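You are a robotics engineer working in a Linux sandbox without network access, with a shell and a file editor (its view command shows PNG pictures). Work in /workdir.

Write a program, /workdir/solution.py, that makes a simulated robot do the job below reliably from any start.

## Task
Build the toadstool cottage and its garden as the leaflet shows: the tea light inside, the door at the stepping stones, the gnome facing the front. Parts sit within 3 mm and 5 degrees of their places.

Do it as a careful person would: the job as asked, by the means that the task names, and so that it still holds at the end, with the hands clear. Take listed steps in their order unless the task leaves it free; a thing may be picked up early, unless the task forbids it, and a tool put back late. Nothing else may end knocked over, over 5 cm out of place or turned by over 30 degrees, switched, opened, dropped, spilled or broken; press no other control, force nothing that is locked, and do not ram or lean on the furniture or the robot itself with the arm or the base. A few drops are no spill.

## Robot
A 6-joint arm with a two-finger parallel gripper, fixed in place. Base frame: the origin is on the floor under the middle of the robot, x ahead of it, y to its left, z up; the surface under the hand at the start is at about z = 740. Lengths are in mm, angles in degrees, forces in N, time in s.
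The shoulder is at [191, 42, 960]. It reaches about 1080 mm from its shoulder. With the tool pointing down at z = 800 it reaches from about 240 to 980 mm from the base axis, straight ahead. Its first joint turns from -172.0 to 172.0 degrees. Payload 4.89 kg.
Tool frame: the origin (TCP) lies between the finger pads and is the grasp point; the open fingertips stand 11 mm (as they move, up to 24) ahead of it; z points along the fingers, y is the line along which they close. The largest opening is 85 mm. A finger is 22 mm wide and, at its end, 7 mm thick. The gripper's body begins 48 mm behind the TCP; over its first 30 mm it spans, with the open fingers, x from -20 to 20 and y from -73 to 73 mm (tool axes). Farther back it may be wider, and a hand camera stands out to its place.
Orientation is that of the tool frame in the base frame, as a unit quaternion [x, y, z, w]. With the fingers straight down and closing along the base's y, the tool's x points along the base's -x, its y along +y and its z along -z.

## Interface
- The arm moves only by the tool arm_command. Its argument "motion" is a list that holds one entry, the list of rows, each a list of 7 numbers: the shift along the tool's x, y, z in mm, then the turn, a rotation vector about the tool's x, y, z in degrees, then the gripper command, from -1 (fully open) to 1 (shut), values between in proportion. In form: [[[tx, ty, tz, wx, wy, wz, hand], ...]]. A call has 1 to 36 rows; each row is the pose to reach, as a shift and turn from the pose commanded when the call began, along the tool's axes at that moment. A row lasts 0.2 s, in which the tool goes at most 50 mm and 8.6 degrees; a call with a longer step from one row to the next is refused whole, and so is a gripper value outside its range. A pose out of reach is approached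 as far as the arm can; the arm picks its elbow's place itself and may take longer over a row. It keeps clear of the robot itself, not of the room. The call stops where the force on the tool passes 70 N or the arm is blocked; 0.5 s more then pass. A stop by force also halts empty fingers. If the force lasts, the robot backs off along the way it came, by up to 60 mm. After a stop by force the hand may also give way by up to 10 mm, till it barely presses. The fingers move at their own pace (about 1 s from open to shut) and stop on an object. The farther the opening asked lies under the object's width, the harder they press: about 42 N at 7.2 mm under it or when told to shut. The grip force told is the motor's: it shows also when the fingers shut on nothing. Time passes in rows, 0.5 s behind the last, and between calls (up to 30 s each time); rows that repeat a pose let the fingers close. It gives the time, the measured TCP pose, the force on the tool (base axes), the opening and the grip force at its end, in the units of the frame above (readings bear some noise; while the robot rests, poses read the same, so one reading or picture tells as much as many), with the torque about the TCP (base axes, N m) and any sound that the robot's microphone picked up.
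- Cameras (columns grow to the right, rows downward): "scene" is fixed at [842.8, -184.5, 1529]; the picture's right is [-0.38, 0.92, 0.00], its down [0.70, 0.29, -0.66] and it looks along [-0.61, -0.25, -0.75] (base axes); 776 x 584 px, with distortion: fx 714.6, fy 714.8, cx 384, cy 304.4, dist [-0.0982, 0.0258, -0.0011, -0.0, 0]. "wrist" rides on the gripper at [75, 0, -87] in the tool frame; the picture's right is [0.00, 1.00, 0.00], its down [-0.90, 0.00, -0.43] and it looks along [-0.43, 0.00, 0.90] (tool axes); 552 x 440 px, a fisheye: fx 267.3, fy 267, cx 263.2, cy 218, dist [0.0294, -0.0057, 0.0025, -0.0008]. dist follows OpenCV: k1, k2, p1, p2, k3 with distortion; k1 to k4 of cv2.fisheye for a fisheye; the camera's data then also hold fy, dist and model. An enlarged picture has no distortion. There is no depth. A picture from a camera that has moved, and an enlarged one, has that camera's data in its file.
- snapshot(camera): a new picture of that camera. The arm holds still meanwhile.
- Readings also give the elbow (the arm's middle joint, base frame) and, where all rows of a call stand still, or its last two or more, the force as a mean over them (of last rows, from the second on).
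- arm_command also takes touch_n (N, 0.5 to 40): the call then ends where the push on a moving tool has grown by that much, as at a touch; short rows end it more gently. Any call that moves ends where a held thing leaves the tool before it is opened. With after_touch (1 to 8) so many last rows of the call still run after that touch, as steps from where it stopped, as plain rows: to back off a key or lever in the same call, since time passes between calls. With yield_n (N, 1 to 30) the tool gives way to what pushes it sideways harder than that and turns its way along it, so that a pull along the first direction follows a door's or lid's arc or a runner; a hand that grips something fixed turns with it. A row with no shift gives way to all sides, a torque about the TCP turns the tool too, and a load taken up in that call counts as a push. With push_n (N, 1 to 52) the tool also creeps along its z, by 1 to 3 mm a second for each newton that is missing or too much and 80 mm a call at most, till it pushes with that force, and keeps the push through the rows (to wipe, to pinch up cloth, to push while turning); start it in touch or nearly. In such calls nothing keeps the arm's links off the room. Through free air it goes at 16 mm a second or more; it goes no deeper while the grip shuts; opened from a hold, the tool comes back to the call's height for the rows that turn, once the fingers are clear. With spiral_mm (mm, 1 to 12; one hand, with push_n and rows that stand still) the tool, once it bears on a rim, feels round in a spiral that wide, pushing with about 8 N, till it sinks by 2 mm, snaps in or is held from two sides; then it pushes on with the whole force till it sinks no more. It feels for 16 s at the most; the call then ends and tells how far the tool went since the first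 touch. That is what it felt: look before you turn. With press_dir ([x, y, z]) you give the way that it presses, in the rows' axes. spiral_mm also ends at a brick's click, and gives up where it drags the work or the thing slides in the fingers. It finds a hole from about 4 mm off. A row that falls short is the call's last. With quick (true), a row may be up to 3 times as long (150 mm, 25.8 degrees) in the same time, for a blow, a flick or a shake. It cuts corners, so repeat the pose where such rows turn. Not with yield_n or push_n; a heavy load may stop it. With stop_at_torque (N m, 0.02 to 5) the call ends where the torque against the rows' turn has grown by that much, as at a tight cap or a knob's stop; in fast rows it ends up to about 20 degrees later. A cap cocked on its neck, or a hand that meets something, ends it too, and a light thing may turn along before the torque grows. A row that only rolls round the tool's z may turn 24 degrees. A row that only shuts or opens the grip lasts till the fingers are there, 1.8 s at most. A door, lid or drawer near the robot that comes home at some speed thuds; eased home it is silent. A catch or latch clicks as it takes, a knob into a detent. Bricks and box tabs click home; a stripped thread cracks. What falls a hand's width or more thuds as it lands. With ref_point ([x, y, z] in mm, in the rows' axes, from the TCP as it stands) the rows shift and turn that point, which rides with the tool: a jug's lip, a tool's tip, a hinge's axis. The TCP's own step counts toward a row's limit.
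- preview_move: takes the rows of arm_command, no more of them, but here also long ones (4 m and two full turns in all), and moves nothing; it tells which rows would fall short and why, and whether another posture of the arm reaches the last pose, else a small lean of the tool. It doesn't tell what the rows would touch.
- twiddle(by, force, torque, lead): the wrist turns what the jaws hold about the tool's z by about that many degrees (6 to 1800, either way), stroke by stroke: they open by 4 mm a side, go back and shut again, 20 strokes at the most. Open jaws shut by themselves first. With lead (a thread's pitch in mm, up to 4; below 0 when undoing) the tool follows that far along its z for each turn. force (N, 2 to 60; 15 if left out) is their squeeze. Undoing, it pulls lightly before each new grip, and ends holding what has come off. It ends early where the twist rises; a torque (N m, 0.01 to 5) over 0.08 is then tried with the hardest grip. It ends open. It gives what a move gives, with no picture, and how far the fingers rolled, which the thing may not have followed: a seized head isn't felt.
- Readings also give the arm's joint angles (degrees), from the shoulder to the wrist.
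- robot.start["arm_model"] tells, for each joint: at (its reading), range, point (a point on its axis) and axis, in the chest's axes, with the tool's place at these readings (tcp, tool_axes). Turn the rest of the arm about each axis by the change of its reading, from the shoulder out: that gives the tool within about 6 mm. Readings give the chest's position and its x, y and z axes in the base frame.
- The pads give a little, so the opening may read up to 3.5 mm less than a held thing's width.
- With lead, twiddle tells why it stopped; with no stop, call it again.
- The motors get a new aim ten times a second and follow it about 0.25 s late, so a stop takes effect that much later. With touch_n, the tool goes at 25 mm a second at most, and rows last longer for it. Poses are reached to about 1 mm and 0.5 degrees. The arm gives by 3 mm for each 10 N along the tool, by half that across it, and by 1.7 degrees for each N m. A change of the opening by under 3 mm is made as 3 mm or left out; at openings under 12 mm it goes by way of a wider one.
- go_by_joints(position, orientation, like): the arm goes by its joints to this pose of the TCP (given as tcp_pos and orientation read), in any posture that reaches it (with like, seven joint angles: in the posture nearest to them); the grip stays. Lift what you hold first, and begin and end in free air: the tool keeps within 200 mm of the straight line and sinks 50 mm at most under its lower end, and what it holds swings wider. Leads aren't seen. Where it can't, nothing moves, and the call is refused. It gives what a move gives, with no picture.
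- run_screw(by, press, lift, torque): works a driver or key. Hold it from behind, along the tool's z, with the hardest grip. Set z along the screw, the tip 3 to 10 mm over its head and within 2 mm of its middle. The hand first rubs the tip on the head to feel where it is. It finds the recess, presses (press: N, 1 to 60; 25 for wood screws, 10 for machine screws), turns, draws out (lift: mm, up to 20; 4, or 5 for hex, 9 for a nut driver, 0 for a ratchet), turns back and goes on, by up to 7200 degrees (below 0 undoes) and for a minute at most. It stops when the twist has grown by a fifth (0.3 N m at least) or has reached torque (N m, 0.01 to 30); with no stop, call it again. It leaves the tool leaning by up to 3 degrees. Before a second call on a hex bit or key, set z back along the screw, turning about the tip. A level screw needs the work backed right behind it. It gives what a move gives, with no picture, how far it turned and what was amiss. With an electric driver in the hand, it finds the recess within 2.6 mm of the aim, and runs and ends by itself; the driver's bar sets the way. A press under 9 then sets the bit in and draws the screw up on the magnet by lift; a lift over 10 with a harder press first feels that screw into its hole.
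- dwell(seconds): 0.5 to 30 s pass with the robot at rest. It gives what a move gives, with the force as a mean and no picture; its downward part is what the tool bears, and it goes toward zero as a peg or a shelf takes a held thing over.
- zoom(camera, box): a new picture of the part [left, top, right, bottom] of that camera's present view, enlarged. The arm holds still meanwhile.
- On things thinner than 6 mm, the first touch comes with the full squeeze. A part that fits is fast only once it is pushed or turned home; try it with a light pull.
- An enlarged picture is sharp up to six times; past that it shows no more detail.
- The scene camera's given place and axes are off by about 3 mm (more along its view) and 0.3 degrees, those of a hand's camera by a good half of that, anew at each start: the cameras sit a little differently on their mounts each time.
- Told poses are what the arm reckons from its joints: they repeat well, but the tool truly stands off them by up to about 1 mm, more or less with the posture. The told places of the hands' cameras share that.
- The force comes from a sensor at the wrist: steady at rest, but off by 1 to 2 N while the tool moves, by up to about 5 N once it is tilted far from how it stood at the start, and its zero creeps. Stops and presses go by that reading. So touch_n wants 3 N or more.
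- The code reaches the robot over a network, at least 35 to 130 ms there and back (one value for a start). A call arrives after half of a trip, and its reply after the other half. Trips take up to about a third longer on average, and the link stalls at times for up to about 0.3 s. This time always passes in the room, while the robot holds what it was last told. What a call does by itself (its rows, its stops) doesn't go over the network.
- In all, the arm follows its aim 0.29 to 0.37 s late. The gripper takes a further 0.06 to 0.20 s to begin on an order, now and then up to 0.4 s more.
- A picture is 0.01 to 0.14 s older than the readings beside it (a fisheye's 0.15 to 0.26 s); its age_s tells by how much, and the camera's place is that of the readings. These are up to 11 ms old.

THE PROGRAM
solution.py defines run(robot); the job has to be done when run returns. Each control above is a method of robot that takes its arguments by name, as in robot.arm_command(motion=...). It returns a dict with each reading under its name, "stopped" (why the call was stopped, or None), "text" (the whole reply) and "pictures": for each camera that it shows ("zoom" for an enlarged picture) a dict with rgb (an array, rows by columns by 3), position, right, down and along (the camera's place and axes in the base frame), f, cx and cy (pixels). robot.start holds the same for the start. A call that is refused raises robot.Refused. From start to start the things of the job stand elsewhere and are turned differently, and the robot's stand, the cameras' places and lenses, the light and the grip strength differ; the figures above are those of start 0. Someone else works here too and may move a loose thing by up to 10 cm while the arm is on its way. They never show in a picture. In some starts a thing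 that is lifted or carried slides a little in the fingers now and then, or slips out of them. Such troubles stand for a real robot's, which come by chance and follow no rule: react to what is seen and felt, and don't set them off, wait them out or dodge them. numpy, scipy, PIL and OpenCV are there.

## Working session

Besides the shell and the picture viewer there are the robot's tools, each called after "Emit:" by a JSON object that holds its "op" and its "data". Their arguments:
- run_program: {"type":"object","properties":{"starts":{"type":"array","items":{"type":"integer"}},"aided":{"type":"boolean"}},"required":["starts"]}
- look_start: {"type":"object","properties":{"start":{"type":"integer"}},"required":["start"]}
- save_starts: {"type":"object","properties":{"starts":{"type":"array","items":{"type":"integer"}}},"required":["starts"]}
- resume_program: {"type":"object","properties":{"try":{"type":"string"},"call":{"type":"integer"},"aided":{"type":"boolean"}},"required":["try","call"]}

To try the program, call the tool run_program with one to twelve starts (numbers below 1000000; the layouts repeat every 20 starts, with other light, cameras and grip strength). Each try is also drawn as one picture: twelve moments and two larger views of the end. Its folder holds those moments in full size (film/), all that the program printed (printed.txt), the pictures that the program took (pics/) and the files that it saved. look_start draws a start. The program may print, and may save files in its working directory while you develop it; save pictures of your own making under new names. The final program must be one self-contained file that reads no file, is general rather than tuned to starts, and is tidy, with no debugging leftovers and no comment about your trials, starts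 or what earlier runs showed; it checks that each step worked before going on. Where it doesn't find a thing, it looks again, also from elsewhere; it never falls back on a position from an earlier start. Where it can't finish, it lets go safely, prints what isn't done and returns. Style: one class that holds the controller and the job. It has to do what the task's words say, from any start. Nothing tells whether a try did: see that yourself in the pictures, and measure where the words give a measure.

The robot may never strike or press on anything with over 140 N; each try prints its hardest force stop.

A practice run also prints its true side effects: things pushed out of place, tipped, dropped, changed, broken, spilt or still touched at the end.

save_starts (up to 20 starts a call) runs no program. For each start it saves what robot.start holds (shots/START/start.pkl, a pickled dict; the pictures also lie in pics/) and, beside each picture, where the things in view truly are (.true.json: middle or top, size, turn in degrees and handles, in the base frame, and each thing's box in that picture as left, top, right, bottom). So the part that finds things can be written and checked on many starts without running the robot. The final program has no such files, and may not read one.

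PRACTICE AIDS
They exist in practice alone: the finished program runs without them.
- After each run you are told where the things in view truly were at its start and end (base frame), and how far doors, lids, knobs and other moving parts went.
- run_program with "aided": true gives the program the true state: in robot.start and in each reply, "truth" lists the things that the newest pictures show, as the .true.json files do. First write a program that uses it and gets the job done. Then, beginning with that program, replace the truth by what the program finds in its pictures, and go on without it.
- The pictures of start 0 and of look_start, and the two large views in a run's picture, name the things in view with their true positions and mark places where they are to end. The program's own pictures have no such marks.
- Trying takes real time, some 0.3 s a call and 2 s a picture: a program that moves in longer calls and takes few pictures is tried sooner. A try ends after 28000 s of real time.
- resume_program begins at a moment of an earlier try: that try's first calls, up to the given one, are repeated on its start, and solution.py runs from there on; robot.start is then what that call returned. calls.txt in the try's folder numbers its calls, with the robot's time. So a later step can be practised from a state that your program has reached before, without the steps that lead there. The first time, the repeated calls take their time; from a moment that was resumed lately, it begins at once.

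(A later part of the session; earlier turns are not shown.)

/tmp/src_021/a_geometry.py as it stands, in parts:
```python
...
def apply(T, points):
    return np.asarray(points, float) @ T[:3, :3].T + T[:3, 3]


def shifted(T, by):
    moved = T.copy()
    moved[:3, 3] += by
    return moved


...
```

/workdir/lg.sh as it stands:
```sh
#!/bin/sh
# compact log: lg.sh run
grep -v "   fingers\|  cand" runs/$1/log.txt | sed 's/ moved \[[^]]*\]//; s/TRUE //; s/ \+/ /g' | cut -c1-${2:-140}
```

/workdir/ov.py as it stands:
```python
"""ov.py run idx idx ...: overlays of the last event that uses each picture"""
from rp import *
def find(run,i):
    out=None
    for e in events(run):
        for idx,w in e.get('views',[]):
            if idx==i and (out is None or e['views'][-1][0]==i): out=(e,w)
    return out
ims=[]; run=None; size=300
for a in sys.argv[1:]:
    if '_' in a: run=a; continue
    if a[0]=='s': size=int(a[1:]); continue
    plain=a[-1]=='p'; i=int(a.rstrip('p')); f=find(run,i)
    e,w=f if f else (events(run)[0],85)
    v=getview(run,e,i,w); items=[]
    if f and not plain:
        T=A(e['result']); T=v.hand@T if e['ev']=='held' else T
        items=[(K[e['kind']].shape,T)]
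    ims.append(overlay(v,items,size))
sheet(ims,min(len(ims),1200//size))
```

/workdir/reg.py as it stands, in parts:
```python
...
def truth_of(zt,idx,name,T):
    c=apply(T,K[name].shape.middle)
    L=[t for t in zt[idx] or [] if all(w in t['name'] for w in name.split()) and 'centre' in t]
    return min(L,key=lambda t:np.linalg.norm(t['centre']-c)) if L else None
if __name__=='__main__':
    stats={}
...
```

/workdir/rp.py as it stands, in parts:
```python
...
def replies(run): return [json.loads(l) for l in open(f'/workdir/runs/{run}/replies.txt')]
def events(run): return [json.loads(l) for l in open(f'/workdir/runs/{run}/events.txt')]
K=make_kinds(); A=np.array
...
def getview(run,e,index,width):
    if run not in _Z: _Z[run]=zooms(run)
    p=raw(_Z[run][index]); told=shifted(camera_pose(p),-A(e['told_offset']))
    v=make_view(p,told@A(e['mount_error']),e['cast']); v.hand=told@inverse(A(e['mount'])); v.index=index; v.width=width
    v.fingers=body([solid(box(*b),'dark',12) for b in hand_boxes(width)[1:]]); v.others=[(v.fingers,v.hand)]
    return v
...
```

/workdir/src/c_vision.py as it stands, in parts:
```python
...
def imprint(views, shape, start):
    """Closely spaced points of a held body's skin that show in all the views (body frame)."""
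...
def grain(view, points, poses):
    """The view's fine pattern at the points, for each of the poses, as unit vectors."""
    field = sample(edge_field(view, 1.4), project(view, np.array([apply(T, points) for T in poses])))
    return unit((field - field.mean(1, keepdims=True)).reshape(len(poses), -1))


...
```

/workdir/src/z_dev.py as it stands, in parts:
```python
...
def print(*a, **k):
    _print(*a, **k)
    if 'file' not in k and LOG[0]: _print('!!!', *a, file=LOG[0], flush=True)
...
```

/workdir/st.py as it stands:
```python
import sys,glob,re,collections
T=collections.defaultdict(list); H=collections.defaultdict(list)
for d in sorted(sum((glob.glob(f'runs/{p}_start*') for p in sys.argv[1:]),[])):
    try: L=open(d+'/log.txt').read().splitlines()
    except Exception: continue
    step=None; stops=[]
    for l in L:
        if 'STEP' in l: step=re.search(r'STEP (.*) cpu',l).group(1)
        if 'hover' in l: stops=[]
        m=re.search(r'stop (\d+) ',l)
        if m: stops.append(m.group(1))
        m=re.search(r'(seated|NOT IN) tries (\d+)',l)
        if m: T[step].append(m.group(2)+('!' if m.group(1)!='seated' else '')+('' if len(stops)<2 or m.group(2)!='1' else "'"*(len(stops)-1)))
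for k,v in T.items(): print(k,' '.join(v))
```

Emit:
{"op": "run_program", "data": {"starts": [59,43,44,47,49,51,52], "aided": true}}

```text
start 59: the program ran to its end; ended at 1914 s after 1785 calls; force stops 0; side effects: none; picture: runs/022_start59/film.png
truly, at the start (base frame, mm): grooved corner post middle [539.0, -474.0, 794.0], turned -180.0 degrees; grooved corner post middle [489.0, -474.0, 794.0], turned -180.0 degrees; grooved corner post middle [439.0, -474.0, 794.0], turned -180.0 degrees; grooved corner post middle [389.0, -475.0, 794.0], turned -180.0 degrees; battery tea light middle [332.0, -452.0, 764.0], turned 126.0 degrees; cream window wall middle [495.0, -600.0, 782.0], turned -180.0 degrees; cream window wall middle [495.0, -638.0, 782.0], turned -180.0 degrees; cream window wall middle [495.0, -676.0, 782.0], turned -180.0 degrees; brown door wall middle [495.0, -562.0, 782.0], turned -180.0 degrees; square ceiling frame middle [44.0, -441.0, 761.0], turned -180.0 degrees; red toadstool roof middle [52.0, -616.0, 784.0], turned -180.0 degrees; grey smoke puff middle [593.0, -552.0, 748.0], turned 94.0 degrees; fir trunk middle [539.0, -396.0, 791.0], turned -180.0 degrees; large fir tier middle [245.0, -477.0, 758.0], turned 86.0 degrees; middle fir tier middle [158.0, -451.0, 757.0], turned 101.0 degrees; top fir tier middle [297.0, -347.0, 761.0], turned 70.0 degrees
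truly, at the end (base frame, mm): grooved corner post middle [284.0, -577.0, 797.0], turned -178.0 degrees; grooved corner post middle [359.0, -577.0, 797.0], turned -179.0 degrees; grooved corner post middle [360.0, -653.0, 797.0], turned -180.0 degrees; cream window wall middle [360.0, -615.0, 798.0], turned 91.0 degrees; cream window wall middle [284.0, -616.0, 798.0], turned 91.0 degrees; brown door wall middle [322.0, -577.0, 798.0], turned 180.0 degrees; square ceiling frame middle [322.0, -615.0, 837.0], turned -180.0 degrees; red toadstool roof middle [323.0, -615.0, 871.0], turned 180.0 degrees; grey smoke puff middle [323.0, -615.0, 916.0], turned -176.0 degrees; large fir tier middle [199.0, -639.0, 795.0], turned 32.0 degrees; middle fir tier middle [198.0, -639.0, 816.0], turned 86.0 degrees; top fir tier middle [198.0, -639.0, 840.0], turned 55.0 degrees; white picket fence middle [205.0, -544.0, 774.0], turned 180.0 degrees; white picket fence middle [169.0, -578.0, 774.0], turned 90.0 degrees; blue felt gnome middle [245.0, -565.0, 785.0], turned 180.0 degrees; green garden base middle [270.0, -603.0, 756.0], turned -180.0 degrees
Trying again: the fingers did not close on the roof.
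Trying again: the gnome does not sit right.
Trying again: the gnome does not sit right.
The cottage and its garden are built.

start 43: the program ran to its end; ended at 1517 s after 1360 calls; force stops 0; side effects: none; picture: runs/022_start43/film.png
truly, at the start (base frame, mm): grooved corner post middle [489.0, -624.0, 794.0], turned -180.0 degrees; grooved corner post middle [439.0, -624.0, 794.0], turned -180.0 degrees; grooved corner post middle [389.0, -624.0, 794.0], turned -180.0 degrees; grooved corner post middle [339.0, -625.0, 794.0], turned -180.0 degrees; battery tea light middle [264.0, -617.0, 764.0], turned -180.0 degrees; cream window wall middle [445.0, -750.0, 782.0], turned -180.0 degrees; cream window wall middle [445.0, -788.0, 782.0], turned -180.0 degrees; cream window wall middle [445.0, -826.0, 782.0], turned -180.0 degrees; brown door wall middle [445.0, -712.0, 782.0], turned -180.0 degrees; square ceiling frame middle [-6.0, -591.0, 761.0], turned -180.0 degrees; red toadstool roof middle [2.0, -766.0, 784.0], turned -180.0 degrees; grey smoke puff middle [439.0, -590.0, 767.0], turned -173.0 degrees; fir trunk middle [489.0, -546.0, 791.0], turned -180.0 degrees; large fir tier middle [189.0, -613.0, 758.0], turned -180.0 degrees; middle fir tier middle [84.0, -518.0, 757.0], turned 89.0 degrees; top fir tier middle [347.0, -505.0, 761.0], turned 93.0 degrees
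truly, at the end (base frame, mm): grooved corner post middle [234.0, -727.0, 797.0], turned -180.0 degrees; grooved corner post middle [310.0, -727.0, 797.0], turned -180.0 degrees; grooved corner post middle [235.0, -803.0, 797.0], turned -180.0 degrees; grooved corner post middle [310.0, -803.0, 797.0], turned -179.0 degrees; cream window wall middle [310.0, -765.0, 798.0], turned 90.0 degrees; cream window wall middle [234.0, -765.0, 798.0], turned 90.0 degrees; brown door wall middle [273.0, -727.0, 798.0], turned 180.0 degrees; square ceiling frame middle [272.0, -765.0, 837.0], turned -180.0 degrees; red toadstool roof middle [272.0, -765.0, 871.0], turned 180.0 degrees; grey smoke puff middle [273.0, -765.0, 916.0], turned -178.0 degrees; large fir tier middle [148.0, -790.0, 795.0], turned 150.0 degrees; middle fir tier middle [148.0, -790.0, 816.0], turned 74.0 degrees; top fir tier middle [148.0, -789.0, 840.0], turned 77.0 degrees; white picket fence middle [156.0, -693.0, 774.0], turned -180.0 degrees; white picket fence middle [119.0, -728.0, 774.0], turned 90.0 degrees; blue felt gnome middle [196.0, -715.0, 785.0], turned 180.0 degrees
Trying again: the post slipped in the fingers.
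Trying again: the fence slipped in the fingers.
The cottage and its garden are built.

start 44: the program ran to its end; ended at 1326 s after 1212 calls; force stops 0; side effects: none; picture: runs/022_start44/film.png
truly, at the start (base frame, mm): grooved corner post middle [589.0, -524.0, 794.0], turned -180.0 degrees; grooved corner post middle [539.0, -524.0, 794.0], turned -180.0 degrees; grooved corner post middle [489.0, -524.0, 794.0], turned -180.0 degrees; grooved corner post middle [439.0, -525.0, 794.0], turned -180.0 degrees; battery tea light middle [364.0, -517.0, 764.0], turned -180.0 degrees; cream window wall middle [545.0, -650.0, 782.0], turned -180.0 degrees; cream window wall middle [545.0, -688.0, 782.0], turned -180.0 degrees; cream window wall middle [545.0, -726.0, 782.0], turned -180.0 degrees; brown door wall middle [545.0, -612.0, 782.0], turned -180.0 degrees; square ceiling frame middle [94.0, -491.0, 761.0], turned -180.0 degrees; red toadstool roof middle [102.0, -666.0, 784.0], turned -180.0 degrees; grey smoke puff middle [576.0, -577.0, 767.0], turned 137.0 degrees; fir trunk middle [589.0, -446.0, 791.0], turned -180.0 degrees; large fir tier middle [289.0, -513.0, 758.0], turned -180.0 degrees; middle fir tier middle [207.0, -513.0, 757.0], turned -180.0 degrees; top fir tier middle [404.0, -398.0, 761.0], turned -136.0 degrees
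truly, at the end (base frame, mm): grooved corner post middle [333.0, -626.0, 797.0], turned -179.0 degrees; grooved corner post middle [409.0, -626.0, 797.0], turned 179.0 degrees; grooved corner post middle [333.0, -702.0, 797.0], turned -180.0 degrees; grooved corner post middle [409.0, -703.0, 797.0], turned 179.0 degrees; cream window wall middle [409.0, -665.0, 798.0], turned 90.0 degrees; cream window wall middle [333.0, -664.0, 798.0], turned 90.0 degrees; brown door wall middle [371.0, -626.0, 798.0], turned 179.0 degrees; square ceiling frame middle [371.0, -664.0, 837.0], turned 180.0 degrees; red toadstool roof middle [371.0, -663.0, 871.0], turned 180.0 degrees; grey smoke puff middle [371.0, -663.0, 916.0], turned 179.0 degrees; large fir tier middle [246.0, -688.0, 795.0], turned 135.0 degrees; middle fir tier middle [246.0, -688.0, 816.0], turned 165.0 degrees; top fir tier middle [247.0, -688.0, 840.0], turned 179.0 degrees; white picket fence middle [256.0, -591.0, 774.0], turned -180.0 degrees; white picket fence middle [218.0, -626.0, 774.0], turned 90.0 degrees; blue felt gnome middle [295.0, -614.0, 785.0], turned 180.0 degrees
The cottage and its garden are built.

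start 47: the program ran to its end; ended at 1320 s after 1225 calls; force stops 0; side effects: none; picture: runs/022_start47/film.png
truly, at the start (base frame, mm): grooved corner post middle [589.0, -524.0, 794.0], turned -180.0 degrees; grooved corner post middle [539.0, -524.0, 794.0], turned -180.0 degrees; grooved corner post middle [489.0, -524.0, 794.0], turned -180.0 degrees; grooved corner post middle [439.0, -525.0, 794.0], turned -180.0 degrees; battery tea light middle [364.0, -517.0, 764.0], turned -180.0 degrees; cream window wall middle [545.0, -650.0, 782.0], turned -180.0 degrees; cream window wall middle [545.0, -688.0, 782.0], turned -180.0 degrees; cream window wall middle [545.0, -726.0, 782.0], turned -180.0 degrees; brown door wall middle [545.0, -612.0, 782.0], turned -180.0 degrees; square ceiling frame middle [94.0, -491.0, 761.0], turned -180.0 degrees; red toadstool roof middle [102.0, -666.0, 784.0], turned -180.0 degrees; grey smoke puff middle [462.0, -570.0, 767.0], turned 114.0 degrees; fir trunk middle [589.0, -446.0, 791.0], turned -180.0 degrees; large fir tier middle [278.0, -516.0, 758.0], turned -82.0 degrees; middle fir tier middle [207.0, -513.0, 757.0], turned -180.0 degrees; top fir tier middle [226.0, -423.0, 761.0], turned 104.0 degrees
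truly, at the end (base frame, mm): grooved corner post middle [332.0, -626.0, 797.0], turned -180.0 degrees; grooved corner post middle [409.0, -626.0, 797.0], turned 179.0 degrees; grooved corner post middle [408.0, -702.0, 797.0], turned -180.0 degrees; cream window wall middle [409.0, -664.0, 798.0], turned 90.0 degrees; cream window wall middle [332.0, -664.0, 798.0], turned 90.0 degrees; brown door wall middle [370.0, -625.0, 798.0], turned -180.0 degrees; square ceiling frame middle [370.0, -664.0, 837.0], turned -180.0 degrees; red toadstool roof middle [370.0, -663.0, 871.0], turned 180.0 degrees; grey smoke puff middle [370.0, -663.0, 916.0], turned 176.0 degrees; large fir tier middle [247.0, -687.0, 795.0], turned -96.0 degrees; middle fir tier middle [246.0, -687.0, 816.0], turned 150.0 degrees; top fir tier middle [246.0, -687.0, 840.0], turned 104.0 degrees; white picket fence middle [254.0, -591.0, 774.0], turned -180.0 degrees; white picket fence middle [218.0, -625.0, 774.0], turned 90.0 degrees; blue felt gnome middle [294.0, -613.0, 785.0], turned 178.0 degrees; green garden base middle [319.0, -651.0, 756.0], turned 180.0 degrees
The cottage and its garden are built.

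start 49: the program ran to its end; ended at 1384 s after 1275 calls; force stops 0; side effects: none; picture: runs/022_start49/film.png
truly, at the start (base frame, mm): grooved corner post middle [589.0, -524.0, 794.0], turned -180.0 degrees; grooved corner post middle [539.0, -524.0, 794.0], turned -180.0 degrees; grooved corner post middle [489.0, -524.0, 794.0], turned -180.0 degrees; grooved corner post middle [439.0, -525.0, 794.0], turned -180.0 degrees; battery tea light middle [362.0, -493.0, 764.0], turned 157.0 degrees; cream window wall middle [545.0, -650.0, 782.0], turned -180.0 degrees; cream window wall middle [545.0, -688.0, 782.0], turned -180.0 degrees; cream window wall middle [545.0, -726.0, 782.0], turned -180.0 degrees; brown door wall middle [545.0, -612.0, 782.0], turned -180.0 degrees; square ceiling frame middle [94.0, -491.0, 761.0], turned -180.0 degrees; red toadstool roof middle [102.0, -666.0, 784.0], turned -180.0 degrees; grey smoke puff middle [615.0, -610.0, 767.0], turned 100.0 degrees; fir trunk middle [589.0, -446.0, 791.0], turned -180.0 degrees; large fir tier middle [289.0, -513.0, 758.0], turned -180.0 degrees; middle fir tier middle [207.0, -513.0, 757.0], turned -180.0 degrees; top fir tier middle [218.0, -419.0, 761.0], turned -94.0 degrees
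truly, at the end (base frame, mm): grooved corner post middle [333.0, -626.0, 797.0], turned 178.0 degrees; grooved corner post middle [409.0, -629.0, 797.0], turned 178.0 degrees; grooved corner post middle [407.0, -705.0, 797.0], turned 178.0 degrees; cream window wall middle [408.0, -666.0, 798.0], turned 88.0 degrees; cream window wall middle [333.0, -664.0, 798.0], turned 88.0 degrees; brown door wall middle [372.0, -627.0, 798.0], turned 178.0 degrees; square ceiling frame middle [370.0, -666.0, 837.0], turned 178.0 degrees; red toadstool roof middle [371.0, -666.0, 871.0], turned 178.0 degrees; grey smoke puff middle [371.0, -666.0, 916.0], turned 178.0 degrees; large fir tier middle [245.0, -686.0, 795.0], turned 133.0 degrees; middle fir tier middle [245.0, -686.0, 816.0], turned 164.0 degrees; top fir tier middle [245.0, -685.0, 840.0], turned -80.0 degrees; white picket fence middle [256.0, -590.0, 774.0], turned 178.0 degrees; white picket fence middle [218.0, -622.0, 774.0], turned 88.0 degrees; blue felt gnome middle [296.0, -613.0, 785.0], turned 179.0 degrees; green garden base middle [318.0, -652.0, 756.0], turned 178.0 degrees
Trying again: the gnome does not sit right.
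The cottage and its garden are built.

start 51: the program ran to its end; ended at 1398 s after 1293 calls; force stops 0; side effects: none; picture: runs/022_start51/film.png
truly, at the start (base frame, mm): grooved corner post middle [539.0, -574.0, 794.0], turned -180.0 degrees; grooved corner post middle [489.0, -574.0, 794.0], turned -180.0 degrees; grooved corner post middle [439.0, -574.0, 794.0], turned -180.0 degrees; grooved corner post middle [389.0, -575.0, 794.0], turned -180.0 degrees; battery tea light middle [314.0, -567.0, 764.0], turned -180.0 degrees; cream window wall middle [495.0, -700.0, 782.0], turned -180.0 degrees; cream window wall middle [495.0, -738.0, 782.0], turned -180.0 degrees; cream window wall middle [495.0, -776.0, 782.0], turned -180.0 degrees; brown door wall middle [495.0, -662.0, 782.0], turned -180.0 degrees; square ceiling frame middle [44.0, -541.0, 761.0], turned -180.0 degrees; red toadstool roof middle [52.0, -716.0, 784.0], turned -180.0 degrees; grey smoke puff middle [565.0, -607.0, 767.0], turned -79.0 degrees; fir trunk middle [539.0, -496.0, 791.0], turned -180.0 degrees; large fir tier middle [239.0, -563.0, 758.0], turned -180.0 degrees; middle fir tier middle [147.0, -507.0, 757.0], turned -175.0 degrees; top fir tier middle [234.0, -503.0, 761.0], turned -5.0 degrees
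truly, at the end (base frame, mm): grooved corner post middle [284.0, -677.0, 797.0], turned -180.0 degrees; grooved corner post middle [360.0, -677.0, 797.0], turned -179.0 degrees; grooved corner post middle [360.0, -753.0, 797.0], turned -179.0 degrees; cream window wall middle [360.0, -715.0, 798.0], turned 90.0 degrees; cream window wall middle [284.0, -714.0, 798.0], turned 90.0 degrees; brown door wall middle [322.0, -677.0, 798.0], turned 180.0 degrees; square ceiling frame middle [322.0, -715.0, 837.0], turned 180.0 degrees; red toadstool roof middle [323.0, -715.0, 871.0], turned -180.0 degrees; grey smoke puff middle [323.0, -716.0, 916.0], turned 179.0 degrees; large fir tier middle [198.0, -739.0, 795.0], turned 135.0 degrees; middle fir tier middle [199.0, -739.0, 816.0], turned 169.0 degrees; top fir tier middle [198.0, -739.0, 840.0], turned -5.0 degrees; white picket fence middle [205.0, -643.0, 774.0], turned -180.0 degrees; white picket fence middle [169.0, -677.0, 774.0], turned 90.0 degrees; blue felt gnome middle [245.0, -665.0, 785.0], turned 177.0 degrees; green garden base middle [270.0, -703.0, 756.0], turned -180.0 degrees
The cottage and its garden are built.

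start 52: the program ran to its end; ended at 1989 s after 1930 calls; force stops 0; side effects: none; picture: runs/022_start52/film.png
truly, at the start (base frame, mm): grooved corner post middle [589.0, -524.0, 794.0], turned -180.0 degrees; grooved corner post middle [539.0, -524.0, 794.0], turned -180.0 degrees; grooved corner post middle [489.0, -524.0, 794.0], turned -180.0 degrees; grooved corner post middle [439.0, -525.0, 794.0], turned -180.0 degrees; battery tea light middle [383.0, -498.0, 764.0], turned -83.0 degrees; cream window wall middle [545.0, -650.0, 782.0], turned -180.0 degrees; cream window wall middle [545.0, -688.0, 782.0], turned -180.0 degrees; cream window wall middle [545.0, -726.0, 782.0], turned -180.0 degrees; brown door wall middle [545.0, -612.0, 782.0], turned -180.0 degrees; square ceiling frame middle [94.0, -491.0, 761.0], turned -180.0 degrees; red toadstool roof middle [102.0, -666.0, 784.0], turned -180.0 degrees; grey smoke puff middle [632.0, -416.0, 760.0], turned -38.0 degrees; fir trunk middle [589.0, -446.0, 791.0], turned -180.0 degrees; large fir tier middle [289.0, -513.0, 758.0], turned -180.0 degrees; middle fir tier middle [257.0, -422.0, 757.0], turned 12.0 degrees; top fir tier middle [468.0, -624.0, 761.0], turned 89.0 degrees
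truly, at the end (base frame, mm): grooved corner post middle [332.0, -625.0, 797.0], turned 180.0 degrees; grooved corner post middle [408.0, -625.0, 797.0], turned -178.0 degrees; grooved corner post middle [409.0, -701.0, 797.0], turned -180.0 degrees; cream window wall middle [409.0, -663.0, 798.0], turned 91.0 degrees; cream window wall middle [332.0, -663.0, 798.0], turned 90.0 degrees; brown door wall middle [370.0, -625.0, 798.0], turned 180.0 degrees; square ceiling frame middle [371.0, -662.0, 837.0], turned -180.0 degrees; red toadstool roof middle [371.0, -662.0, 871.0], turned -180.0 degrees; grey smoke puff middle [371.0, -662.0, 916.0], turned -150.0 degrees; large fir tier middle [247.0, -687.0, 795.0], turned 135.0 degrees; middle fir tier middle [247.0, -688.0, 816.0], turned -3.0 degrees; top fir tier middle [247.0, -688.0, 840.0], turned 60.0 degrees; white picket fence middle [254.0, -591.0, 774.0], turned -179.0 degrees; white picket fence middle [218.0, -626.0, 774.0], turned 90.0 degrees; blue felt gnome middle [294.0, -613.0, 785.0], turned -179.0 degrees; green garden base middle [319.0, -651.0, 756.0], turned -180.0 degrees
Trying again: the post does not go in.
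Trying again: the window wall slipped in the fingers.
The cottage and its garden are built.
```

```bash
cd /workdir; cp -r src /tmp/src_022; python st.py 022; sec(){ ./lg.sh $1 ${4:-150} | awk "/STEP $2/{f=1} /STEP $3/{f=0} f"; }; sec 022_start59 roof "smoke" | head -16; echo; sec 022_start52 "smoke" "fir trunk" | grep -v "plan ahead"| cut -c1-135; 
```

```text
post 0 0 0 0 0 0 0 0 0 0 0 0 0 0 0 0 0 0 0 0 0 19! 19! 1! 0 0 0 0 0 0 0
tea light 0 0 0 0 0 0 0
window wall 0 0 0 0 0 0 0 0 0 0 0 0 0 0 0 0 1'' 0 0 0 0
door wall 9 0 0 0 0 0 0
ceiling frame 0 0 0 0 0 0 0
roof 0 0 0 0 0 0 0
smoke puff 0 0 0 0 0 1'' 1'
fir trunk 0 0 0 0 0 0 0
large fir tier 0 0 0 0 0 0 0
middle fir tier 0 0 0 0 0 0 0
top fir tier 0 0 0 0 0 0 0
fence 0 0 0 0 0 0 0 0 0 0 0 0 0
gnome 0 0 2 2 0 1'' 0 0 0 0 0
 670 755 STEP roof cpu 72
 676 761 fit roof [95] (52.3 -615.5 746.7|0.1 0.0 0.0) 0.81 d=[-0.3 -0.5 0.2] yaw 0 tilt 0
 682 766 fit roof [95, 96] (52.2 -615.5 746.7|0.2 0.0 0.0) 0.81 d=[-0.2 -0.5 0.2] yaw 0 tilt 0
 684 766 plan 1.0s cost 0.5 grip (0.0 0.0 80.7|-105.0 0.0 0.0) 36 hand (322.8 -614.2 913.9|-104.8 0.0 0.0)
 688 771 fit roof [95, 96, 97] (52.2 -615.4 746.7|0.2 0.0 0.0) 0.82 d=[-0.2 -0.6 0.2] yaw 0 tilt 0
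!!! Trying again: the fingers did not close on the roof.
 702 789 fit roof [98] (45.9 -612.5 746.7|0.6 0.0 0.0) 0.07 d=[17.1 63.6 0.2] yaw 1 tilt 1
 729 807 fit roof [103] (62.6 -548.8 746.7|-179.0 0.0 0.0) 0.82 d=[ 0.4 -0.2 0.2] yaw 1 tilt 1
 735 812 fit roof [103, 104] (62.6 -548.8 746.7|-178.8 0.0 0.0) 0.82 d=[ 0.4 -0.2 0.2] yaw 1 tilt 1
 737 812 plan 1.0s cost 0.5 grip (0.0 0.0 80.7|75.0 0.0 0.0) 36 hand (322.8 -614.2 913.9|-104.8 0.0 0.0)
 741 816 fit roof [103, 104, 105] (62.6 -548.8 746.7|-178.9 0.0 0.0) 0.81 d=[ 0.4 -0.3 0.2] yaw 1 tilt 1
 758 839 hover [107] 21.1 (-0.0 0.0 0.0|-0.0 -0.2 -0.0) d=[-1.2 -0.2 1.1] yaw 0 tilt 1
 766 852 stop 4 to z 911.0 at [323.1, -615.3, 914.3] [0.7, -0.1, 0.9] 21.1 
 766 852 seated tries 0 (-0.8 1.1 0.3|-0.0 0.0 0.2)
 774 859 fit roof [109] (323.2 -614.7 833.2|179.8 0.0 0.0) 0.82 d=[-0.2 -0.3 0.7] yaw 0 tilt 0
 780 864 fit roof [109, 110] (323.0 -614.6 833.2|179.7 0.0 0.0) 0.81 d=[ 0. -0.4 0.7] yaw 0 tilt 0

1150 1180 STEP smoke puff cpu 102
1156 1186 fit smoke puff [162] (207.6 -369.2 739.9|56.2 0.0 0.0) 0.25 d=[425. -46.8 -0.9] yaw 142 tilt 0
1163 1192 fit smoke puff [162, 163] (213.0 -389.2 731.6|33.4 28.6 -15.8) 0.28 d=[414.6 -37.1 10.6] yaw 142 tilt 0
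1170 1200 fit smoke puff [162, 163, 164] (208.8 -394.2 723.6|53.6 41.5 19.9) 0.29 d=[410.2 -28.3 21.3] yaw 142 tilt 0
1197 1228 fit smoke puff [169] (62.6 -381.3 741.1|78.8 28.6 78.2) 0.43 d=[549. -32.6 14.6] yaw 142 tilt 0
1206 1234 fit smoke puff [169, 170] (63.1 -383.0 737.6|76.2 30.2 81.0) 0.43 d=[548.4 -29.6 19. ] yaw 142 tilt 0
1213 1242 fit smoke puff [169, 170, 171] (55.9 -382.5 737.5|75.6 25.3 83.7) 0.42 d=[555.7 -29.2 19.8] yaw 142 tilt 0
1221 1249 fit smoke puff [172] (358.4 -370.7 758.5|163.8 -64.9 22.7) 0.36 d=[254.3 -47.7 -6.5] yaw 142 tilt 0
1227 1254 fit smoke puff [172, 173] (367.9 -359.2 755.9|70.5 -4.1 40.9) 0.35 d=[251.9 -50.9 -12. ] yaw 142 tilt 0
1233 1260 fit smoke puff [172, 173, 174] (367.8 -364.8 757.1|78.9 3.2 42.1) 0.30 d=[250.6 -49.1 -13. ] yaw 142 tilt 0
1244 1270 fit smoke puff [175] (26.2 -405.3 767.0|-17.3 44.5 82.3) 0.39 d=[610. 9.7 -9.5] yaw 142 tilt 0
1256 1276 fit smoke puff [175, 176] (21.7 -411.1 752.4|-18.5 45.6 83.0) 0.31 d=[615.1 15.4 5.2] yaw 142 tilt 0
1282 1286 fit smoke puff [175, 176, 177] (17.6 -410.3 747.5|-12.9 19.1 84.0) 0.36 d=[618.5 14.8 9.9] yaw 142 tilt 0
1301 1300 fit smoke puff [178] (14.5 -391.2 739.9|-53.2 0.0 0.0) 0.12 d=[617.3 -25.3 -0.9] yaw 142 tilt 0
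1349 1357 fit smoke puff [187] (212.6 -326.3 765.6|100.2 -59.0 -57.5) 0.17 d=[435.4 -77.2 -10.9] yaw 142 tilt 0
1355 1362 fit smoke puff [187, 188] (223.7 -345.9 778.1|110.8 74.3 -78.8) 0.24 d=[428.8 -65.9 -19.4] yaw 142 tilt 0
1361 1368 fit smoke puff [187, 188, 189] (224.0 -346.1 777.5|102.5 30.5 -88.6) 0.20 d=[428.5 -65. -17.7] yaw 142 tilt 0
1372 1378 fit smoke puff [190] (93.5 -369.9 739.9|-6.6 0.0 0.0) 0.00 d=[538.8 -46.6 -0.9] yaw 142 tilt 0
1379 1382 fit smoke puff [191] (192.7 -369.3 739.9|-3.7 0.0 0.0) 0.03 d=[439.6 -47.2 -0.9] yaw 142 tilt 0
1385 1386 fit smoke puff [192] (200.7 -345.1 739.9|8.7 0.0 0.0) 0.07 d=[431.7 -71.3 -0.9] yaw 142 tilt 0
1446 1445 fit smoke puff [201] (629.2 -410.5 746.6|135.3 0.0 0.0) 0.57 d=[ 2.9 -4.9 -7.6] yaw 142 tilt 0
1453 1451 fit smoke puff [201, 202] (632.2 -416.0 739.9|127.9 0.0 0.0) 0.60 d=[-0.1 0.6 -0.9] yaw 142 tilt 0
1460 1458 fit smoke puff [201, 202, 203] (632.2 -416.0 739.9|139.2 0.0 0.0) 0.62 d=[-0.1 0.5 -0.9] yaw 142 tilt 0
1462 1458 plan 1.6s cost 1.8 grip (-1.8 0.4 44.4|-150.0 0.0 0.0) 31 hand (368.6 -661.9 939.5|-149.6 0.0 0.0)
1469 1468 fit smoke puff [201, 202, 203, 204] (632.2 -415.9 739.9|138.4 0.0 0.0) 0.59 d=[-0.1 0.5 -0.9] yaw 142 tilt 0
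1486 1491 SLID [205, 206] NONE
1486 1491 hover [206] 17.2 (-0.3 0.6 -0.0|0.0 0.4 0.8) d=[ 0.9 0.2 -0.4] yaw 30 tilt 1
1494 1502 stop 4 to z 937.4 at [368.8, -661.8, 951.7] [0.8, -0.6, 0.4] 17.2 
1495 1504 stop 8 to z 937.4 at [368.8, -662.1, 951.1] [0.8, -0.4, -0.5] 16.8 
1497 1505 SLID [205, 208] NONE
1504 1515 stop 4 to z 937.4 at [369.1, -662.2, 940.4] [1.4, -0.3, 0.3] 16.8 
1504 1515 seated tries 1 (0.5 -0.1 -0.0|0.2 0.0 0.0)
1512 1522 fit smoke puff [209] (370.7 -662.3 895.1|14.5 0.0 0.0) 0.63 d=[ 0.7 -0.1 -0.1] yaw 30 tilt 0
1518 1527 fit smoke puff [209, 210] (371.0 -662.7 895.1|27.1 0.0 0.0) 0.63 d=[ 0.5 0.5 -0.1] yaw 30 tilt 0
1523 1531 fit smoke puff [209, 210, 211] (371.2 -662.7 895.1|30.2 0.0 0.0) 0.61 d=[ 0.4 0.5 -0.1] yaw 30 tilt 0
```

```bash
cd /workdir; ./lg.sh 022_start52 140 | grep -B32 -m1 "does not go in" | grep -v SLID | head -24; for s in 59 49 51 47; do ./lg.sh 022_start$s 140 | awk '/STEP gnome/{f=1} f' | grep "fit\|plan\|hover\|seated\|!!!" | awk '{a[NR]=$0} END{for(i=1;i<=NR;i++) if(a[i]!~/ fit / || a[i+1]!~/ fit /) print a[i]}' | cut -c1-110; echo; done
```

```text
 219 224 stop 4 to z 824.7 at [335.2, -702.6, 844.1] [0.2, 0.2, 0.6] 18.0 
 225 229 stop 4 to z 824.7 at [334.7, -703.9, 843.9] [0.7, 0.3, 0.6] 18.0 
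 234 237 stop 4 to z 825.1 at [335.5, -703.9, 843.8] [0.6, 0.1, 0.5] 18.0 
 241 244 stop 4 to z 825.1 at [336.8, -703.1, 844.1] [0.1, 0.2, 0.7] 18.0 
 250 252 stop 4 to z 825.9 at [333.9, -703.4, 844.0] [0.2, 0.1, 0.5] 18.0 
 256 257 stop 4 to z 824.9 at [336.1, -701.7, 844.1] [0.5, 0.0, 0.6] 18.0 
 262 263 stop 4 to z 824.9 at [335.0, -704.4, 844.1] [1.7, 0.3, 0.5] 18.0 
 271 271 stop 4 to z 824.3 at [334.8, -701.4, 844.2] [0.4, -0.6, 0.3] 18.0 
 280 280 stop 4 to z 824.9 at [336.9, -704.0, 844.1] [0.2, 0.5, 0.8] 18.0 
 289 289 stop 4 to z 824.9 at [333.1, -702.8, 843.9] [0.8, 0.2, 0.7] 18.0 
 298 297 stop 4 to z 824.9 at [336.1, -701.9, 843.9] [0.5, -0.2, 0.1] 18.0 
 307 306 stop 4 to z 825.1 at [334.3, -704.5, 844.0] [1.6, 0.5, 0.5] 18.0 
 313 311 stop 4 to z 824.1 at [335.0, -700.9, 844.1] [0.4, -0.8, 0.5] 18.0 
 322 319 stop 4 to z 824.7 at [336.0, -704.4, 844.0] [0.6, -0.3, 0.0] 18.0 
 329 326 stop 4 to z 826.1 at [333.8, -701.6, 844.2] [1.0, -1.0, 0.6] 18.0 
 332 328 NOT IN tries 19 (-1.1 1.7 18.5|0.1 -0.1 0.5)
!!! Trying again: the post does not go in.
1595 1669 fit gnome [216, 217, 218] (378.6 -365.5 746.7|-179.1 0.0 0.0) 0.66 
1597 1669 plan 12.5s cost 7.7 grip (-2.9 5.1 44.8|120.0 15.0 0.0) 38 hand (243.3 -559.7 798.5|120.2 15.0 0.0)
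1602 1686 fit gnome [216, 217, 218, 219] (378.7 -365.5 746.7|-178.8 0.0 0.0) 0.65 
1622 1718 hover [221] 11.8 (-0.0 0.0 0.0|0.0 0.0 0.0) 
1630 1732 seated tries 0 (-0.7 -0.2 -0.2|0.1 -0.2 0.2)
1645 1750 fit gnome [223, 224] (246.0 -564.8 753.7|5.1 0.0 0.0) 0.64 
!!! Trying again: the gnome does not sit right.
1667 1768 fit gnome [228] (245.7 -565.4 753.7|5.2 0.0 0.0) 0.68 
1669 1768 plan 7.3s cost 3.6 grip (-2.1 3.7 39.0|-60.0 -15.0 0.0) 38 hand (243.8 -561.1 792.7|-59.9 -15.0 0.0)
1674 1777 fit gnome [228, 229] (245.8 -565.2 753.7|5.0 0.0 0.0) 0.64 
1693 1804 hover [231] 11.8 (0.0 -0.0 0.0|0.0 0.0 -0.0) 
1704 1822 seated tries 0 (-0.1 -0.2 0.8|0.0 -0.1 0.2)
1712 1829 fit gnome [233] (245.6 -565.2 753.7|-4.8 0.0 0.0) 0.67 
!!! Trying again: the gnome does not sit right.
1740 1853 fit gnome [237, 238] (245.9 -565.2 753.7|-5.1 0.0 0.0) 0.65 
1742 1853 plan 7.6s cost 3.6 grip (-3.0 3.0 39.0|-45.0 -15.0 0.0) 38 hand (243.0 -561.8 792.7|-44.8 -15.0 0.0)
1747 1863 fit gnome [237, 238, 239] (245.8 -565.3 753.7|-5.0 0.0 0.0) 0.63 
1766 1890 hover [241] 11.5 (0.0 0.0 0.0|-0.0 0.0 0.0) 
1774 1903 seated tries 0 (0.1 -0.0 -0.1|-0.1 0.0 -0.0)
1782 1910 fit gnome [243] (245.9 -565.7 753.7|1.1 0.0 0.0) 0.68 
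!!! The cottage and its garden are built.

1144 1222 fit gnome [161, 162, 163] (498.0 -446.7 750.6|1.1 0.0 0.0) 0.67 
1146 1222 plan 7.6s cost 3.5 grip (-2.1 3.7 39.0|-60.0 -15.0 0.0) 38 hand (293.6 -610.9 793.6|-59.5 -15.0 0.0)
1151 1232 fit gnome [161, 162, 163, 164] (498.0 -446.8 750.6|2.0 0.0 0.0) 0.66 
1170 1260 hover [166] 12.2 (-0.0 0.0 0.0|-0.0 0.0 0.0) 
1198 1298 seated tries 2 (0.3 1.4 0.3|-0.0 -0.2 0.2)
1206 1304 fit gnome [170] (295.7 -614.2 754.6|-7.0 0.0 0.0) 0.70 
!!! Trying again: the gnome does not sit right.
1234 1329 fit gnome [174, 175] (295.8 -613.7 754.6|-7.5 0.0 0.0) 0.66 
1236 1329 plan 7.3s cost 3.5 grip (-3.0 3.0 39.0|-45.0 -15.0 0.0) 38 hand (293.0 -610.6 793.6|-46.9 -15.0 -0.0
1241 1338 fit gnome [174, 175, 176] (295.8 -613.9 754.6|-8.3 0.0 0.0) 0.65 
1260 1364 hover [178] 11.9 (-0.0 0.0 0.0|0.0 0.0 -0.0) 
1264 1373 seated tries 0 (0.1 0.1 0.4|0.4 0.0 0.0)
1272 1380 fit gnome [180] (296.1 -613.7 754.6|0.7 0.0 0.0) 0.71 
!!! The cottage and its garden are built.

1145 1235 fit gnome [161, 162, 163] (448.6 -519.1 749.0|-158.2 24.1 -52.1) 0.61 
1191 1269 plan 0.7s cost 4.9 grip (-5.8 -10.2 34.7|60.5 -45.0 0.0) 38 hand (450.2 -541.2 778.2|-85.7 10.9 -0.0
1193 1269 plan 1.2s cost 5.6 grip (-4.1 -7.2 37.4|60.5 -30.0 0.0) 38 hand (531.1 -500.8 787.2|30.6 -30.0 0.0)
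1198 1275 fit gnome [161, 162, 163, 172] (448.5 -519.1 749.0|-157.5 24.7 -51.9) 0.61 
1218 1302 hover [174] 12.0 (0.0 0.0 -0.0|0.0 0.0 -0.0) 
1229 1318 seated tries 1 (0.2 -0.3 2.5|-0.2 0.1 -0.1)
1249 1336 fit gnome [176, 177, 178] (537.2 -497.7 751.0|-16.5 0.2 -0.4) 0.68 
1251 1336 plan 8.8s cost 3.6 grip (-2.1 3.7 39.0|-60.0 -15.0 0.0) 38 hand (242.7 -661.1 792.8|-60.0 -15.0 0.0)
1257 1349 fit gnome [176, 177, 178, 179] (536.9 -497.5 751.1|-12.9 0.3 -0.3) 0.66 
1272 1372 hover [181] 12.5 (0.0 -0.0 0.0|-0.0 0.0 -0.0) 
1282 1388 seated tries 0 (-0.5 -0.0 0.2|0.0 -0.1 0.1)
1290 1394 fit gnome [183] (244.6 -665.0 753.8|-0.9 0.0 0.0) 0.71 
!!! The cottage and its garden are built.

1157 1233 fit gnome [161, 162, 163] (496.7 -446.8 749.7|-0.2 0.0 0.0) 0.67 
1159 1233 plan 6.4s cost 3.2 grip (-2.1 3.7 39.0|-60.0 -15.0 0.0) 38 hand (292.1 -610.8 792.7|-60.1 -15.0 0.0)
1164 1244 fit gnome [161, 162, 163, 164] (496.9 -446.7 749.7|-0.3 0.0 0.0) 0.66 
1183 1271 hover [166] 12.4 (-0.0 0.0 0.0|-0.0 0.0 -0.0) 
1214 1309 seated tries 2 (0.4 0.2 -0.4|0.4 0.2 -0.1)
1222 1316 fit gnome [170] (294.5 -613.1 753.7|-0.5 0.0 0.0) 0.72 
!!! The cottage and its garden are built.
```

```bash
cd /workdir; ./lg.sh 022_start52 140 | awk '$1>=195&&$1<=216 || $1>=333&&$1<=350' | grep -v "stop 4" ; ./lg.sh 022_start52 140 | awk '$1>=350&&$1<=600' | grep -v "stop 4\|SLID" | head -24; for s in 59 43 44 47 49 51; do grep -H "plate moved\|plate again" runs/022_start$s/log.txt | awk -F'[][]' '{split($2,a," "); if (a[1]^2+a[2]^2>0.7) print}' | cut -c10-100; done
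```

```text
 198 203 SLID [26, 30] (-0.0 0.0 -4.2|0.0 0.0 0.0)
 203 207 SLID [26, 31] (-0.0 0.0 -4.0|0.0 0.0 0.0)
 212 216 SLID [26, 32] (-0.0 0.0 -4.0|0.0 0.0 0.0)
 339 333 SLID [26, 48] (0.0 0.0 -6.0|0.0 0.0 0.0)
 339 333 hover [48] 18.0 (-0.0 0.2 0.0|-0.0 0.0 0.4) d=[ 0.1 -0.4 -13.4] yaw 0 tilt 0
 348 343 SLID [26, 49] (0.0 -0.0 -5.6|-0.0 0.0 0.0)
 485 470 NOT IN tries 19 (-1.2 0.0 17.5|-0.1 -0.2 -0.3)
 492 476 hover [68] 18.0 (0.0 -0.1 -0.0|0.0 -0.0 -0.2) d=[ -0.1 -0.2 -13.6] yaw 0 tilt 1
 502 487 NOT IN tries 1 (-0.2 -0.4 17.0|0.0 -0.1 -0.1)
 520 501 plate again (371.0 -662.5 765.6|0.5 0.0 0.0)
 526 506 fit post [73] (539.5 -524.0 749.6|0.6 0.0 0.0) 0.74 d=[-0.5 -0. 0.9] yaw 0 tilt 0
 532 510 fit post [73, 74] (539.6 -524.1 749.6|0.2 0.0 0.0) 0.74 d=[-0.6 0.1 0.9] yaw 0 tilt 0
 534 510 plan 0.9s cost 0.7 grip (0.0 0.0 69.9|0.0 0.0 0.0) 32 hand (333.3 -700.8 823.5|0.5 0.0 0.0)
 539 517 fit post [73, 74, 75] (539.5 -523.7 749.6|-0.8 0.0 0.0) 0.73 d=[-0.5 -0.3 0.9] yaw 0 tilt 0
 555 538 hover [77] 18.0 (0.0 -0.2 0.0|0.0 -0.0 -0.4) d=[-1.1 -0.3 2.1] yaw 1 tilt 0
 565 553 seated tries 0 (0.1 0.2 -1.1|0.2 -0.1 -0.2)
 573 560 fit post [79] (332.4 -700.2 753.6|0.9 0.0 0.0) 0.73 d=[-0.4 -0.8 -0.1] yaw 1 tilt 0
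 579 565 fit post [79, 80] (332.6 -700.3 753.6|1.1 0.0 0.0) 0.67 d=[-0.6 -0.7 -0.1] yaw 1 tilt 0
 579 565 STEP post cpu 47
 585 569 fit post [81] (203.2 -522.0 746.6|0.4 0.0 0.0) 0.59 d=[ 0.8 -0. -0.1] yaw 0 tilt 0
 591 574 fit post [81, 82] (203.9 -521.7 746.6|-0.0 0.0 0.0) 0.61 d=[ 0.1 -0.3 -0.1] yaw 0 tilt 0
 593 574 plan 0.9s cost 0.4 grip (0.0 0.0 69.9|-90.0 0.0 0.0) 32 hand (408.7 -624.1 823.5|-89.5 0.0 0.0)
 598 579 fit post [81, 82, 83] (204.0 -521.7 746.6|0.0 0.0 0.0) 0.64 d=[ 0. -0.3 -0.1] yaw 0 tilt 0
```

```bash
cd /workdir; ./lg.sh 022_start52 140 | awk '$1>=150&&$1<=197 || $1>=333&&$1<=360' | head -20; python ov.py s300 022_start52 26 27 28p 29 48 49 68 69 ; for s in 59 43 44 47 49 51 52; do grep -H "plate moved\|plate again\|^.\{11\}plate" runs/022_start$s/log.txt | sed 's/mount.*//' | awk '{print}' | sed -n '1p;$p' | cut -c10-100; done
```

```text
 150 153 fit post [23] (489.5 -524.3 749.6|-0.3 0.0 0.0) 0.75 d=[-0.5 0.3 0.9] yaw 0 tilt 0
 156 158 fit post [23, 24] (489.6 -524.1 749.6|0.1 0.0 0.0) 0.74 d=[-0.6 0.1 0.9] yaw 0 tilt 0
 158 158 plan 0.9s cost 0.7 grip (0.0 0.0 69.9|0.0 0.0 0.0) 32 hand (334.4 -702.7 823.5|0.2 0.0 0.0)
 163 163 fit post [23, 24, 25] (489.6 -524.2 749.6|0.2 0.0 0.0) 0.74 d=[-0.6 0.2 0.9] yaw 0 tilt 0
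 181 187 SLID [26, 27] (-0.0 -0.0 -6.0|-0.0 0.0 -0.0)
 181 187 hover [27] 18.0 (-0.0 0.1 0.0|0.0 -0.0 -0.1) d=[ -0.7 -0.3 -13.7] yaw 1 tilt 0
 189 196 stop 4 to z 826.7 at [335.5, -702.4, 843.8] [0.7, -0.3, 1.1] 18.0 
 191 197 SLID [26, 29] (0.0 0.0 -3.8|0.0 0.0 0.0)
 196 202 stop 4 to z 824.5 at [335.9, -703.1, 844.2] [0.0, -0.4, 0.8] 18.0 
 339 333 SLID [26, 48] (0.0 0.0 -6.0|0.0 0.0 0.0)
 339 333 hover [48] 18.0 (-0.0 0.2 0.0|-0.0 0.0 0.4) d=[ 0.1 -0.4 -13.4] yaw 0 tilt 0
 346 342 stop 4 to z 822.7 at [490.5, -524.0, 840.9] [0.7, -0.8, 0.4] 18.0 
 348 343 SLID [26, 49] (0.0 -0.0 -5.6|-0.0 0.0 0.0)
 353 349 stop 4 to z 822.3 at [491.0, -523.9, 840.9] [-0.4, 0.1, 0.1] 18.0 
 355 350 SLID [26, 50] (-0.0 -0.0 -5.6|-0.0 0.0 0.0)
start59/log.txt:  47    44 plate (322.4 -614.5 765.7|0.2 0.0 0.0) 
start59/log.txt:1767  1890   plate moved [-0.29 -0.55] (322.0 -615.0 765.7|0.3 0.0 0.0)
start43/log.txt:  47    44 plate (272.8 -765.2 766.8|0.1 0.0 0.0) 
start43/log.txt:1339  1486   plate moved [-0.07  0.13] (272.6 -765.6 766.8|-0.1 0.0 0.0)
start44/log.txt:  47    43 plate (371.8 -664.6 765.5|0.1 0.0 0.0) 
start44/log.txt:1185  1290   plate moved [0.11 0.29] (371.2 -664.2 765.5|0.2 0.0 0.0)
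start47/log.txt:  47    41 plate (371.8 -664.5 765.7|0.2 0.0 0.0) 
start47/log.txt:1116  1189   plate moved [-0.3   0.04] (370.1 -664.7 765.7|-0.1 0.0 0.0)
start49/log.txt:  47    41 plate (372.6 -664.8 766.6|0.3 0.0 0.0) 
start49/log.txt:1261  1364   plate moved [0.14 0.09] (370.3 -666.2 766.6|-2.0 0.0 0.0)
start51/log.txt:  47    42 plate (321.0 -714.9 765.8|0.1 0.0 0.0) 
start51/log.txt: 881   950   plate moved [ 0.1  -0.21] (320.9 -714.8 765.8|0.0 0.0 0.0)
start52/log.txt:  47    41 plate (372.3 -664.6 765.6|0.2 0.0 0.0) 
start52/log.txt:1848  1887   plate moved [-0.7   0.11] (370.5 -662.3 765.6|0.6 0.0 0.0)
```

View /workdir/pics/a.png

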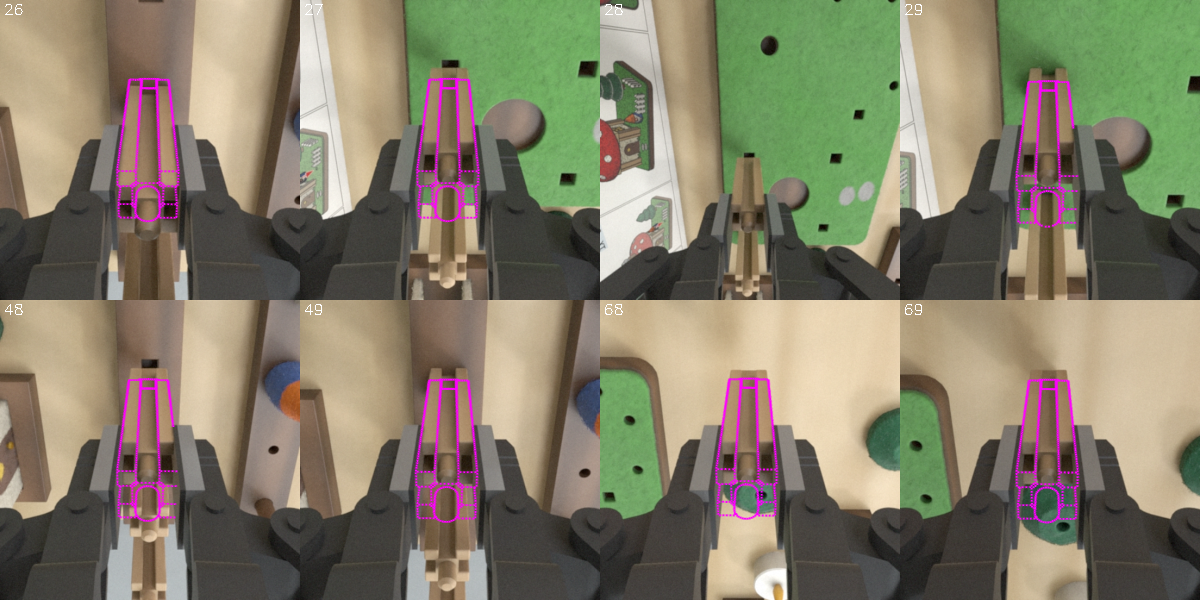

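```bash
cd /workdir; cat > trk3.py <<'E'
"""trk3.py runs: slide tracker against truth at each 'held' event"""
from reg import *
from multiprocessing import Pool
def curve(before,after,shape,start,hs):
    points=imprint([before,after],shape,start)
    if len(points)<300: return None
    up=after.hand[2,:3]*(1,0,1); options=[shifted(start,h*up) for h in hs]
    return grain(after,points,[after.hand@T for T in options])@grain(before,points,[before.hand@start])[0]
def job(run):
    zt=[r.get('truth') for n,k,r in replies(run) if n=='zoom']; out=[]; seen={}
    for e in events(run):
        if e['ev']!='held': continue
        (i,w),(j,w2)=e['views']; seen[i]=seen.get(i,0)+1
        if seen[i]>3: continue
        k=K[e['kind']]; a,b=getview(run,e,i,w),getview(run,e,j,w2); S=A(e['start'])
        t0,t1=truth_of(zt,i,k.name,a.hand@S),truth_of(zt,j,k.name,b.hand@S)
        true=np.nan
        if t0 and t1:
            d0,d1=t0['centre']-apply(a.hand@S,k.shape.middle),t1['centre']-apply(b.hand@S,k.shape.middle)
            if np.linalg.norm(d0)<8 and np.linalg.norm(d1[:2])<8: true=d1[2]-d0[2]
        hs=np.arange(-34,12,.2); s=curve(a,b,k.shape,S,hs)
        if s is None: out.append((run,k.name,i,j,true,np.nan,0,np.nan,0)); continue
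        old=np.where((hs>=-14)&(hs<10),s,-1)
        out.append((run,k.name,i,j,true,hs[s.argmax()],s.max(),hs[old.argmax()],old.max()))
    return out
if __name__=='__main__':
    with Pool(2) as P: R=sum(P.map(job,sys.argv[1:]),[])
    print(len(R),'true slides',np.round([r[4] for r in R if abs(r[4])>2.2],0))
    for r in R:
        if not abs(r[5]-(r[4] if r[4]==r[4] else 0))<2 or r[6]<.4: print(r[0],r[1],r[2],r[3],'true %.1f new %.1f (%.2f) old %.1f (%.2f)'%r[4:])
E
export OMP_NUM_THREADS=1 OPENBLAS_NUM_THREADS=1; python trk3.py $(cd runs; ls -d 022_* 020_start{1,2,5,6,7,8,10})
```

```text
407 true slides [ -5.  -5.  -5.  -3. -22. -21. -22.  -6.]
020_start1 window wall 65 68 true -0.3 new 0.0 (0.36) old 0.0 (0.36)
020_start1 window wall 74 77 true -0.1 new 0.2 (0.39) old 0.2 (0.39)
020_start1 window wall 83 86 true -0.2 new 0.0 (0.38) old 0.0 (0.38)
020_start10 window wall 72 75 true 0.1 new 0.2 (0.32) old 0.2 (0.32)
020_start10 window wall 81 84 true 0.0 new 0.2 (0.38) old 0.2 (0.38)
020_start2 window wall 63 66 true -0.2 new 0.0 (0.39) old 0.0 (0.39)
020_start2 window wall 72 75 true 0.1 new 0.2 (0.38) old 0.2 (0.38)
020_start2 window wall 81 84 true -0.2 new 0.4 (0.35) old 0.4 (0.35)
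020_start2 door wall 90 93 true -0.1 new 0.0 (0.39) old 0.0 (0.39)
020_start5 window wall 72 75 true -0.3 new 0.4 (0.35) old 0.4 (0.35)
020_start5 window wall 81 84 true 0.2 new 0.6 (0.39) old 0.6 (0.39)
020_start5 gnome 185 188 true nan new 8.4 (0.15) old 8.4 (0.15)
020_start6 window wall 72 75 true -0.0 new 0.4 (0.36) old 0.4 (0.36)
020_start6 window wall 81 84 true 0.0 new 0.4 (0.34) old 0.4 (0.34)
020_start6 gnome 184 187 true nan new 0.4 (0.17) old 0.4 (0.17)
020_start6 gnome 184 188 true nan new 2.0 (0.69) old 2.0 (0.69)
020_start6 gnome 233 236 true nan new 4.8 (0.22) old 4.8 (0.22)
020_start6 gnome 253 256 true nan new -34.0 (0.08) old 4.8 (0.01)
020_start8 window wall 63 67 true -0.3 new 0.0 (0.36) old 0.0 (0.36)
020_start8 window wall 84 87 true -0.0 new 0.4 (0.34) old 0.4 (0.34)
022_start43 gnome 189 190 true nan new -3.6 (0.58) old -3.6 (0.58)
022_start52 smoke puff 205 206 true -0.4 new -1.4 (0.27) old -1.4 (0.27)
022_start52 smoke puff 205 208 true -0.3 new -0.6 (0.24) old -0.6 (0.24)
022_start59 ceiling frame 90 91 true -6.2 new -1.8 (0.64) old -1.8 (0.64)
022_start59 smoke puff 161 162 true -2.1 new 0.0 (0.58) old 0.0 (0.58)
022_start59 large fir tier 179 180 true 0.4 new -0.4 (0.29) old -0.4 (0.29)
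```

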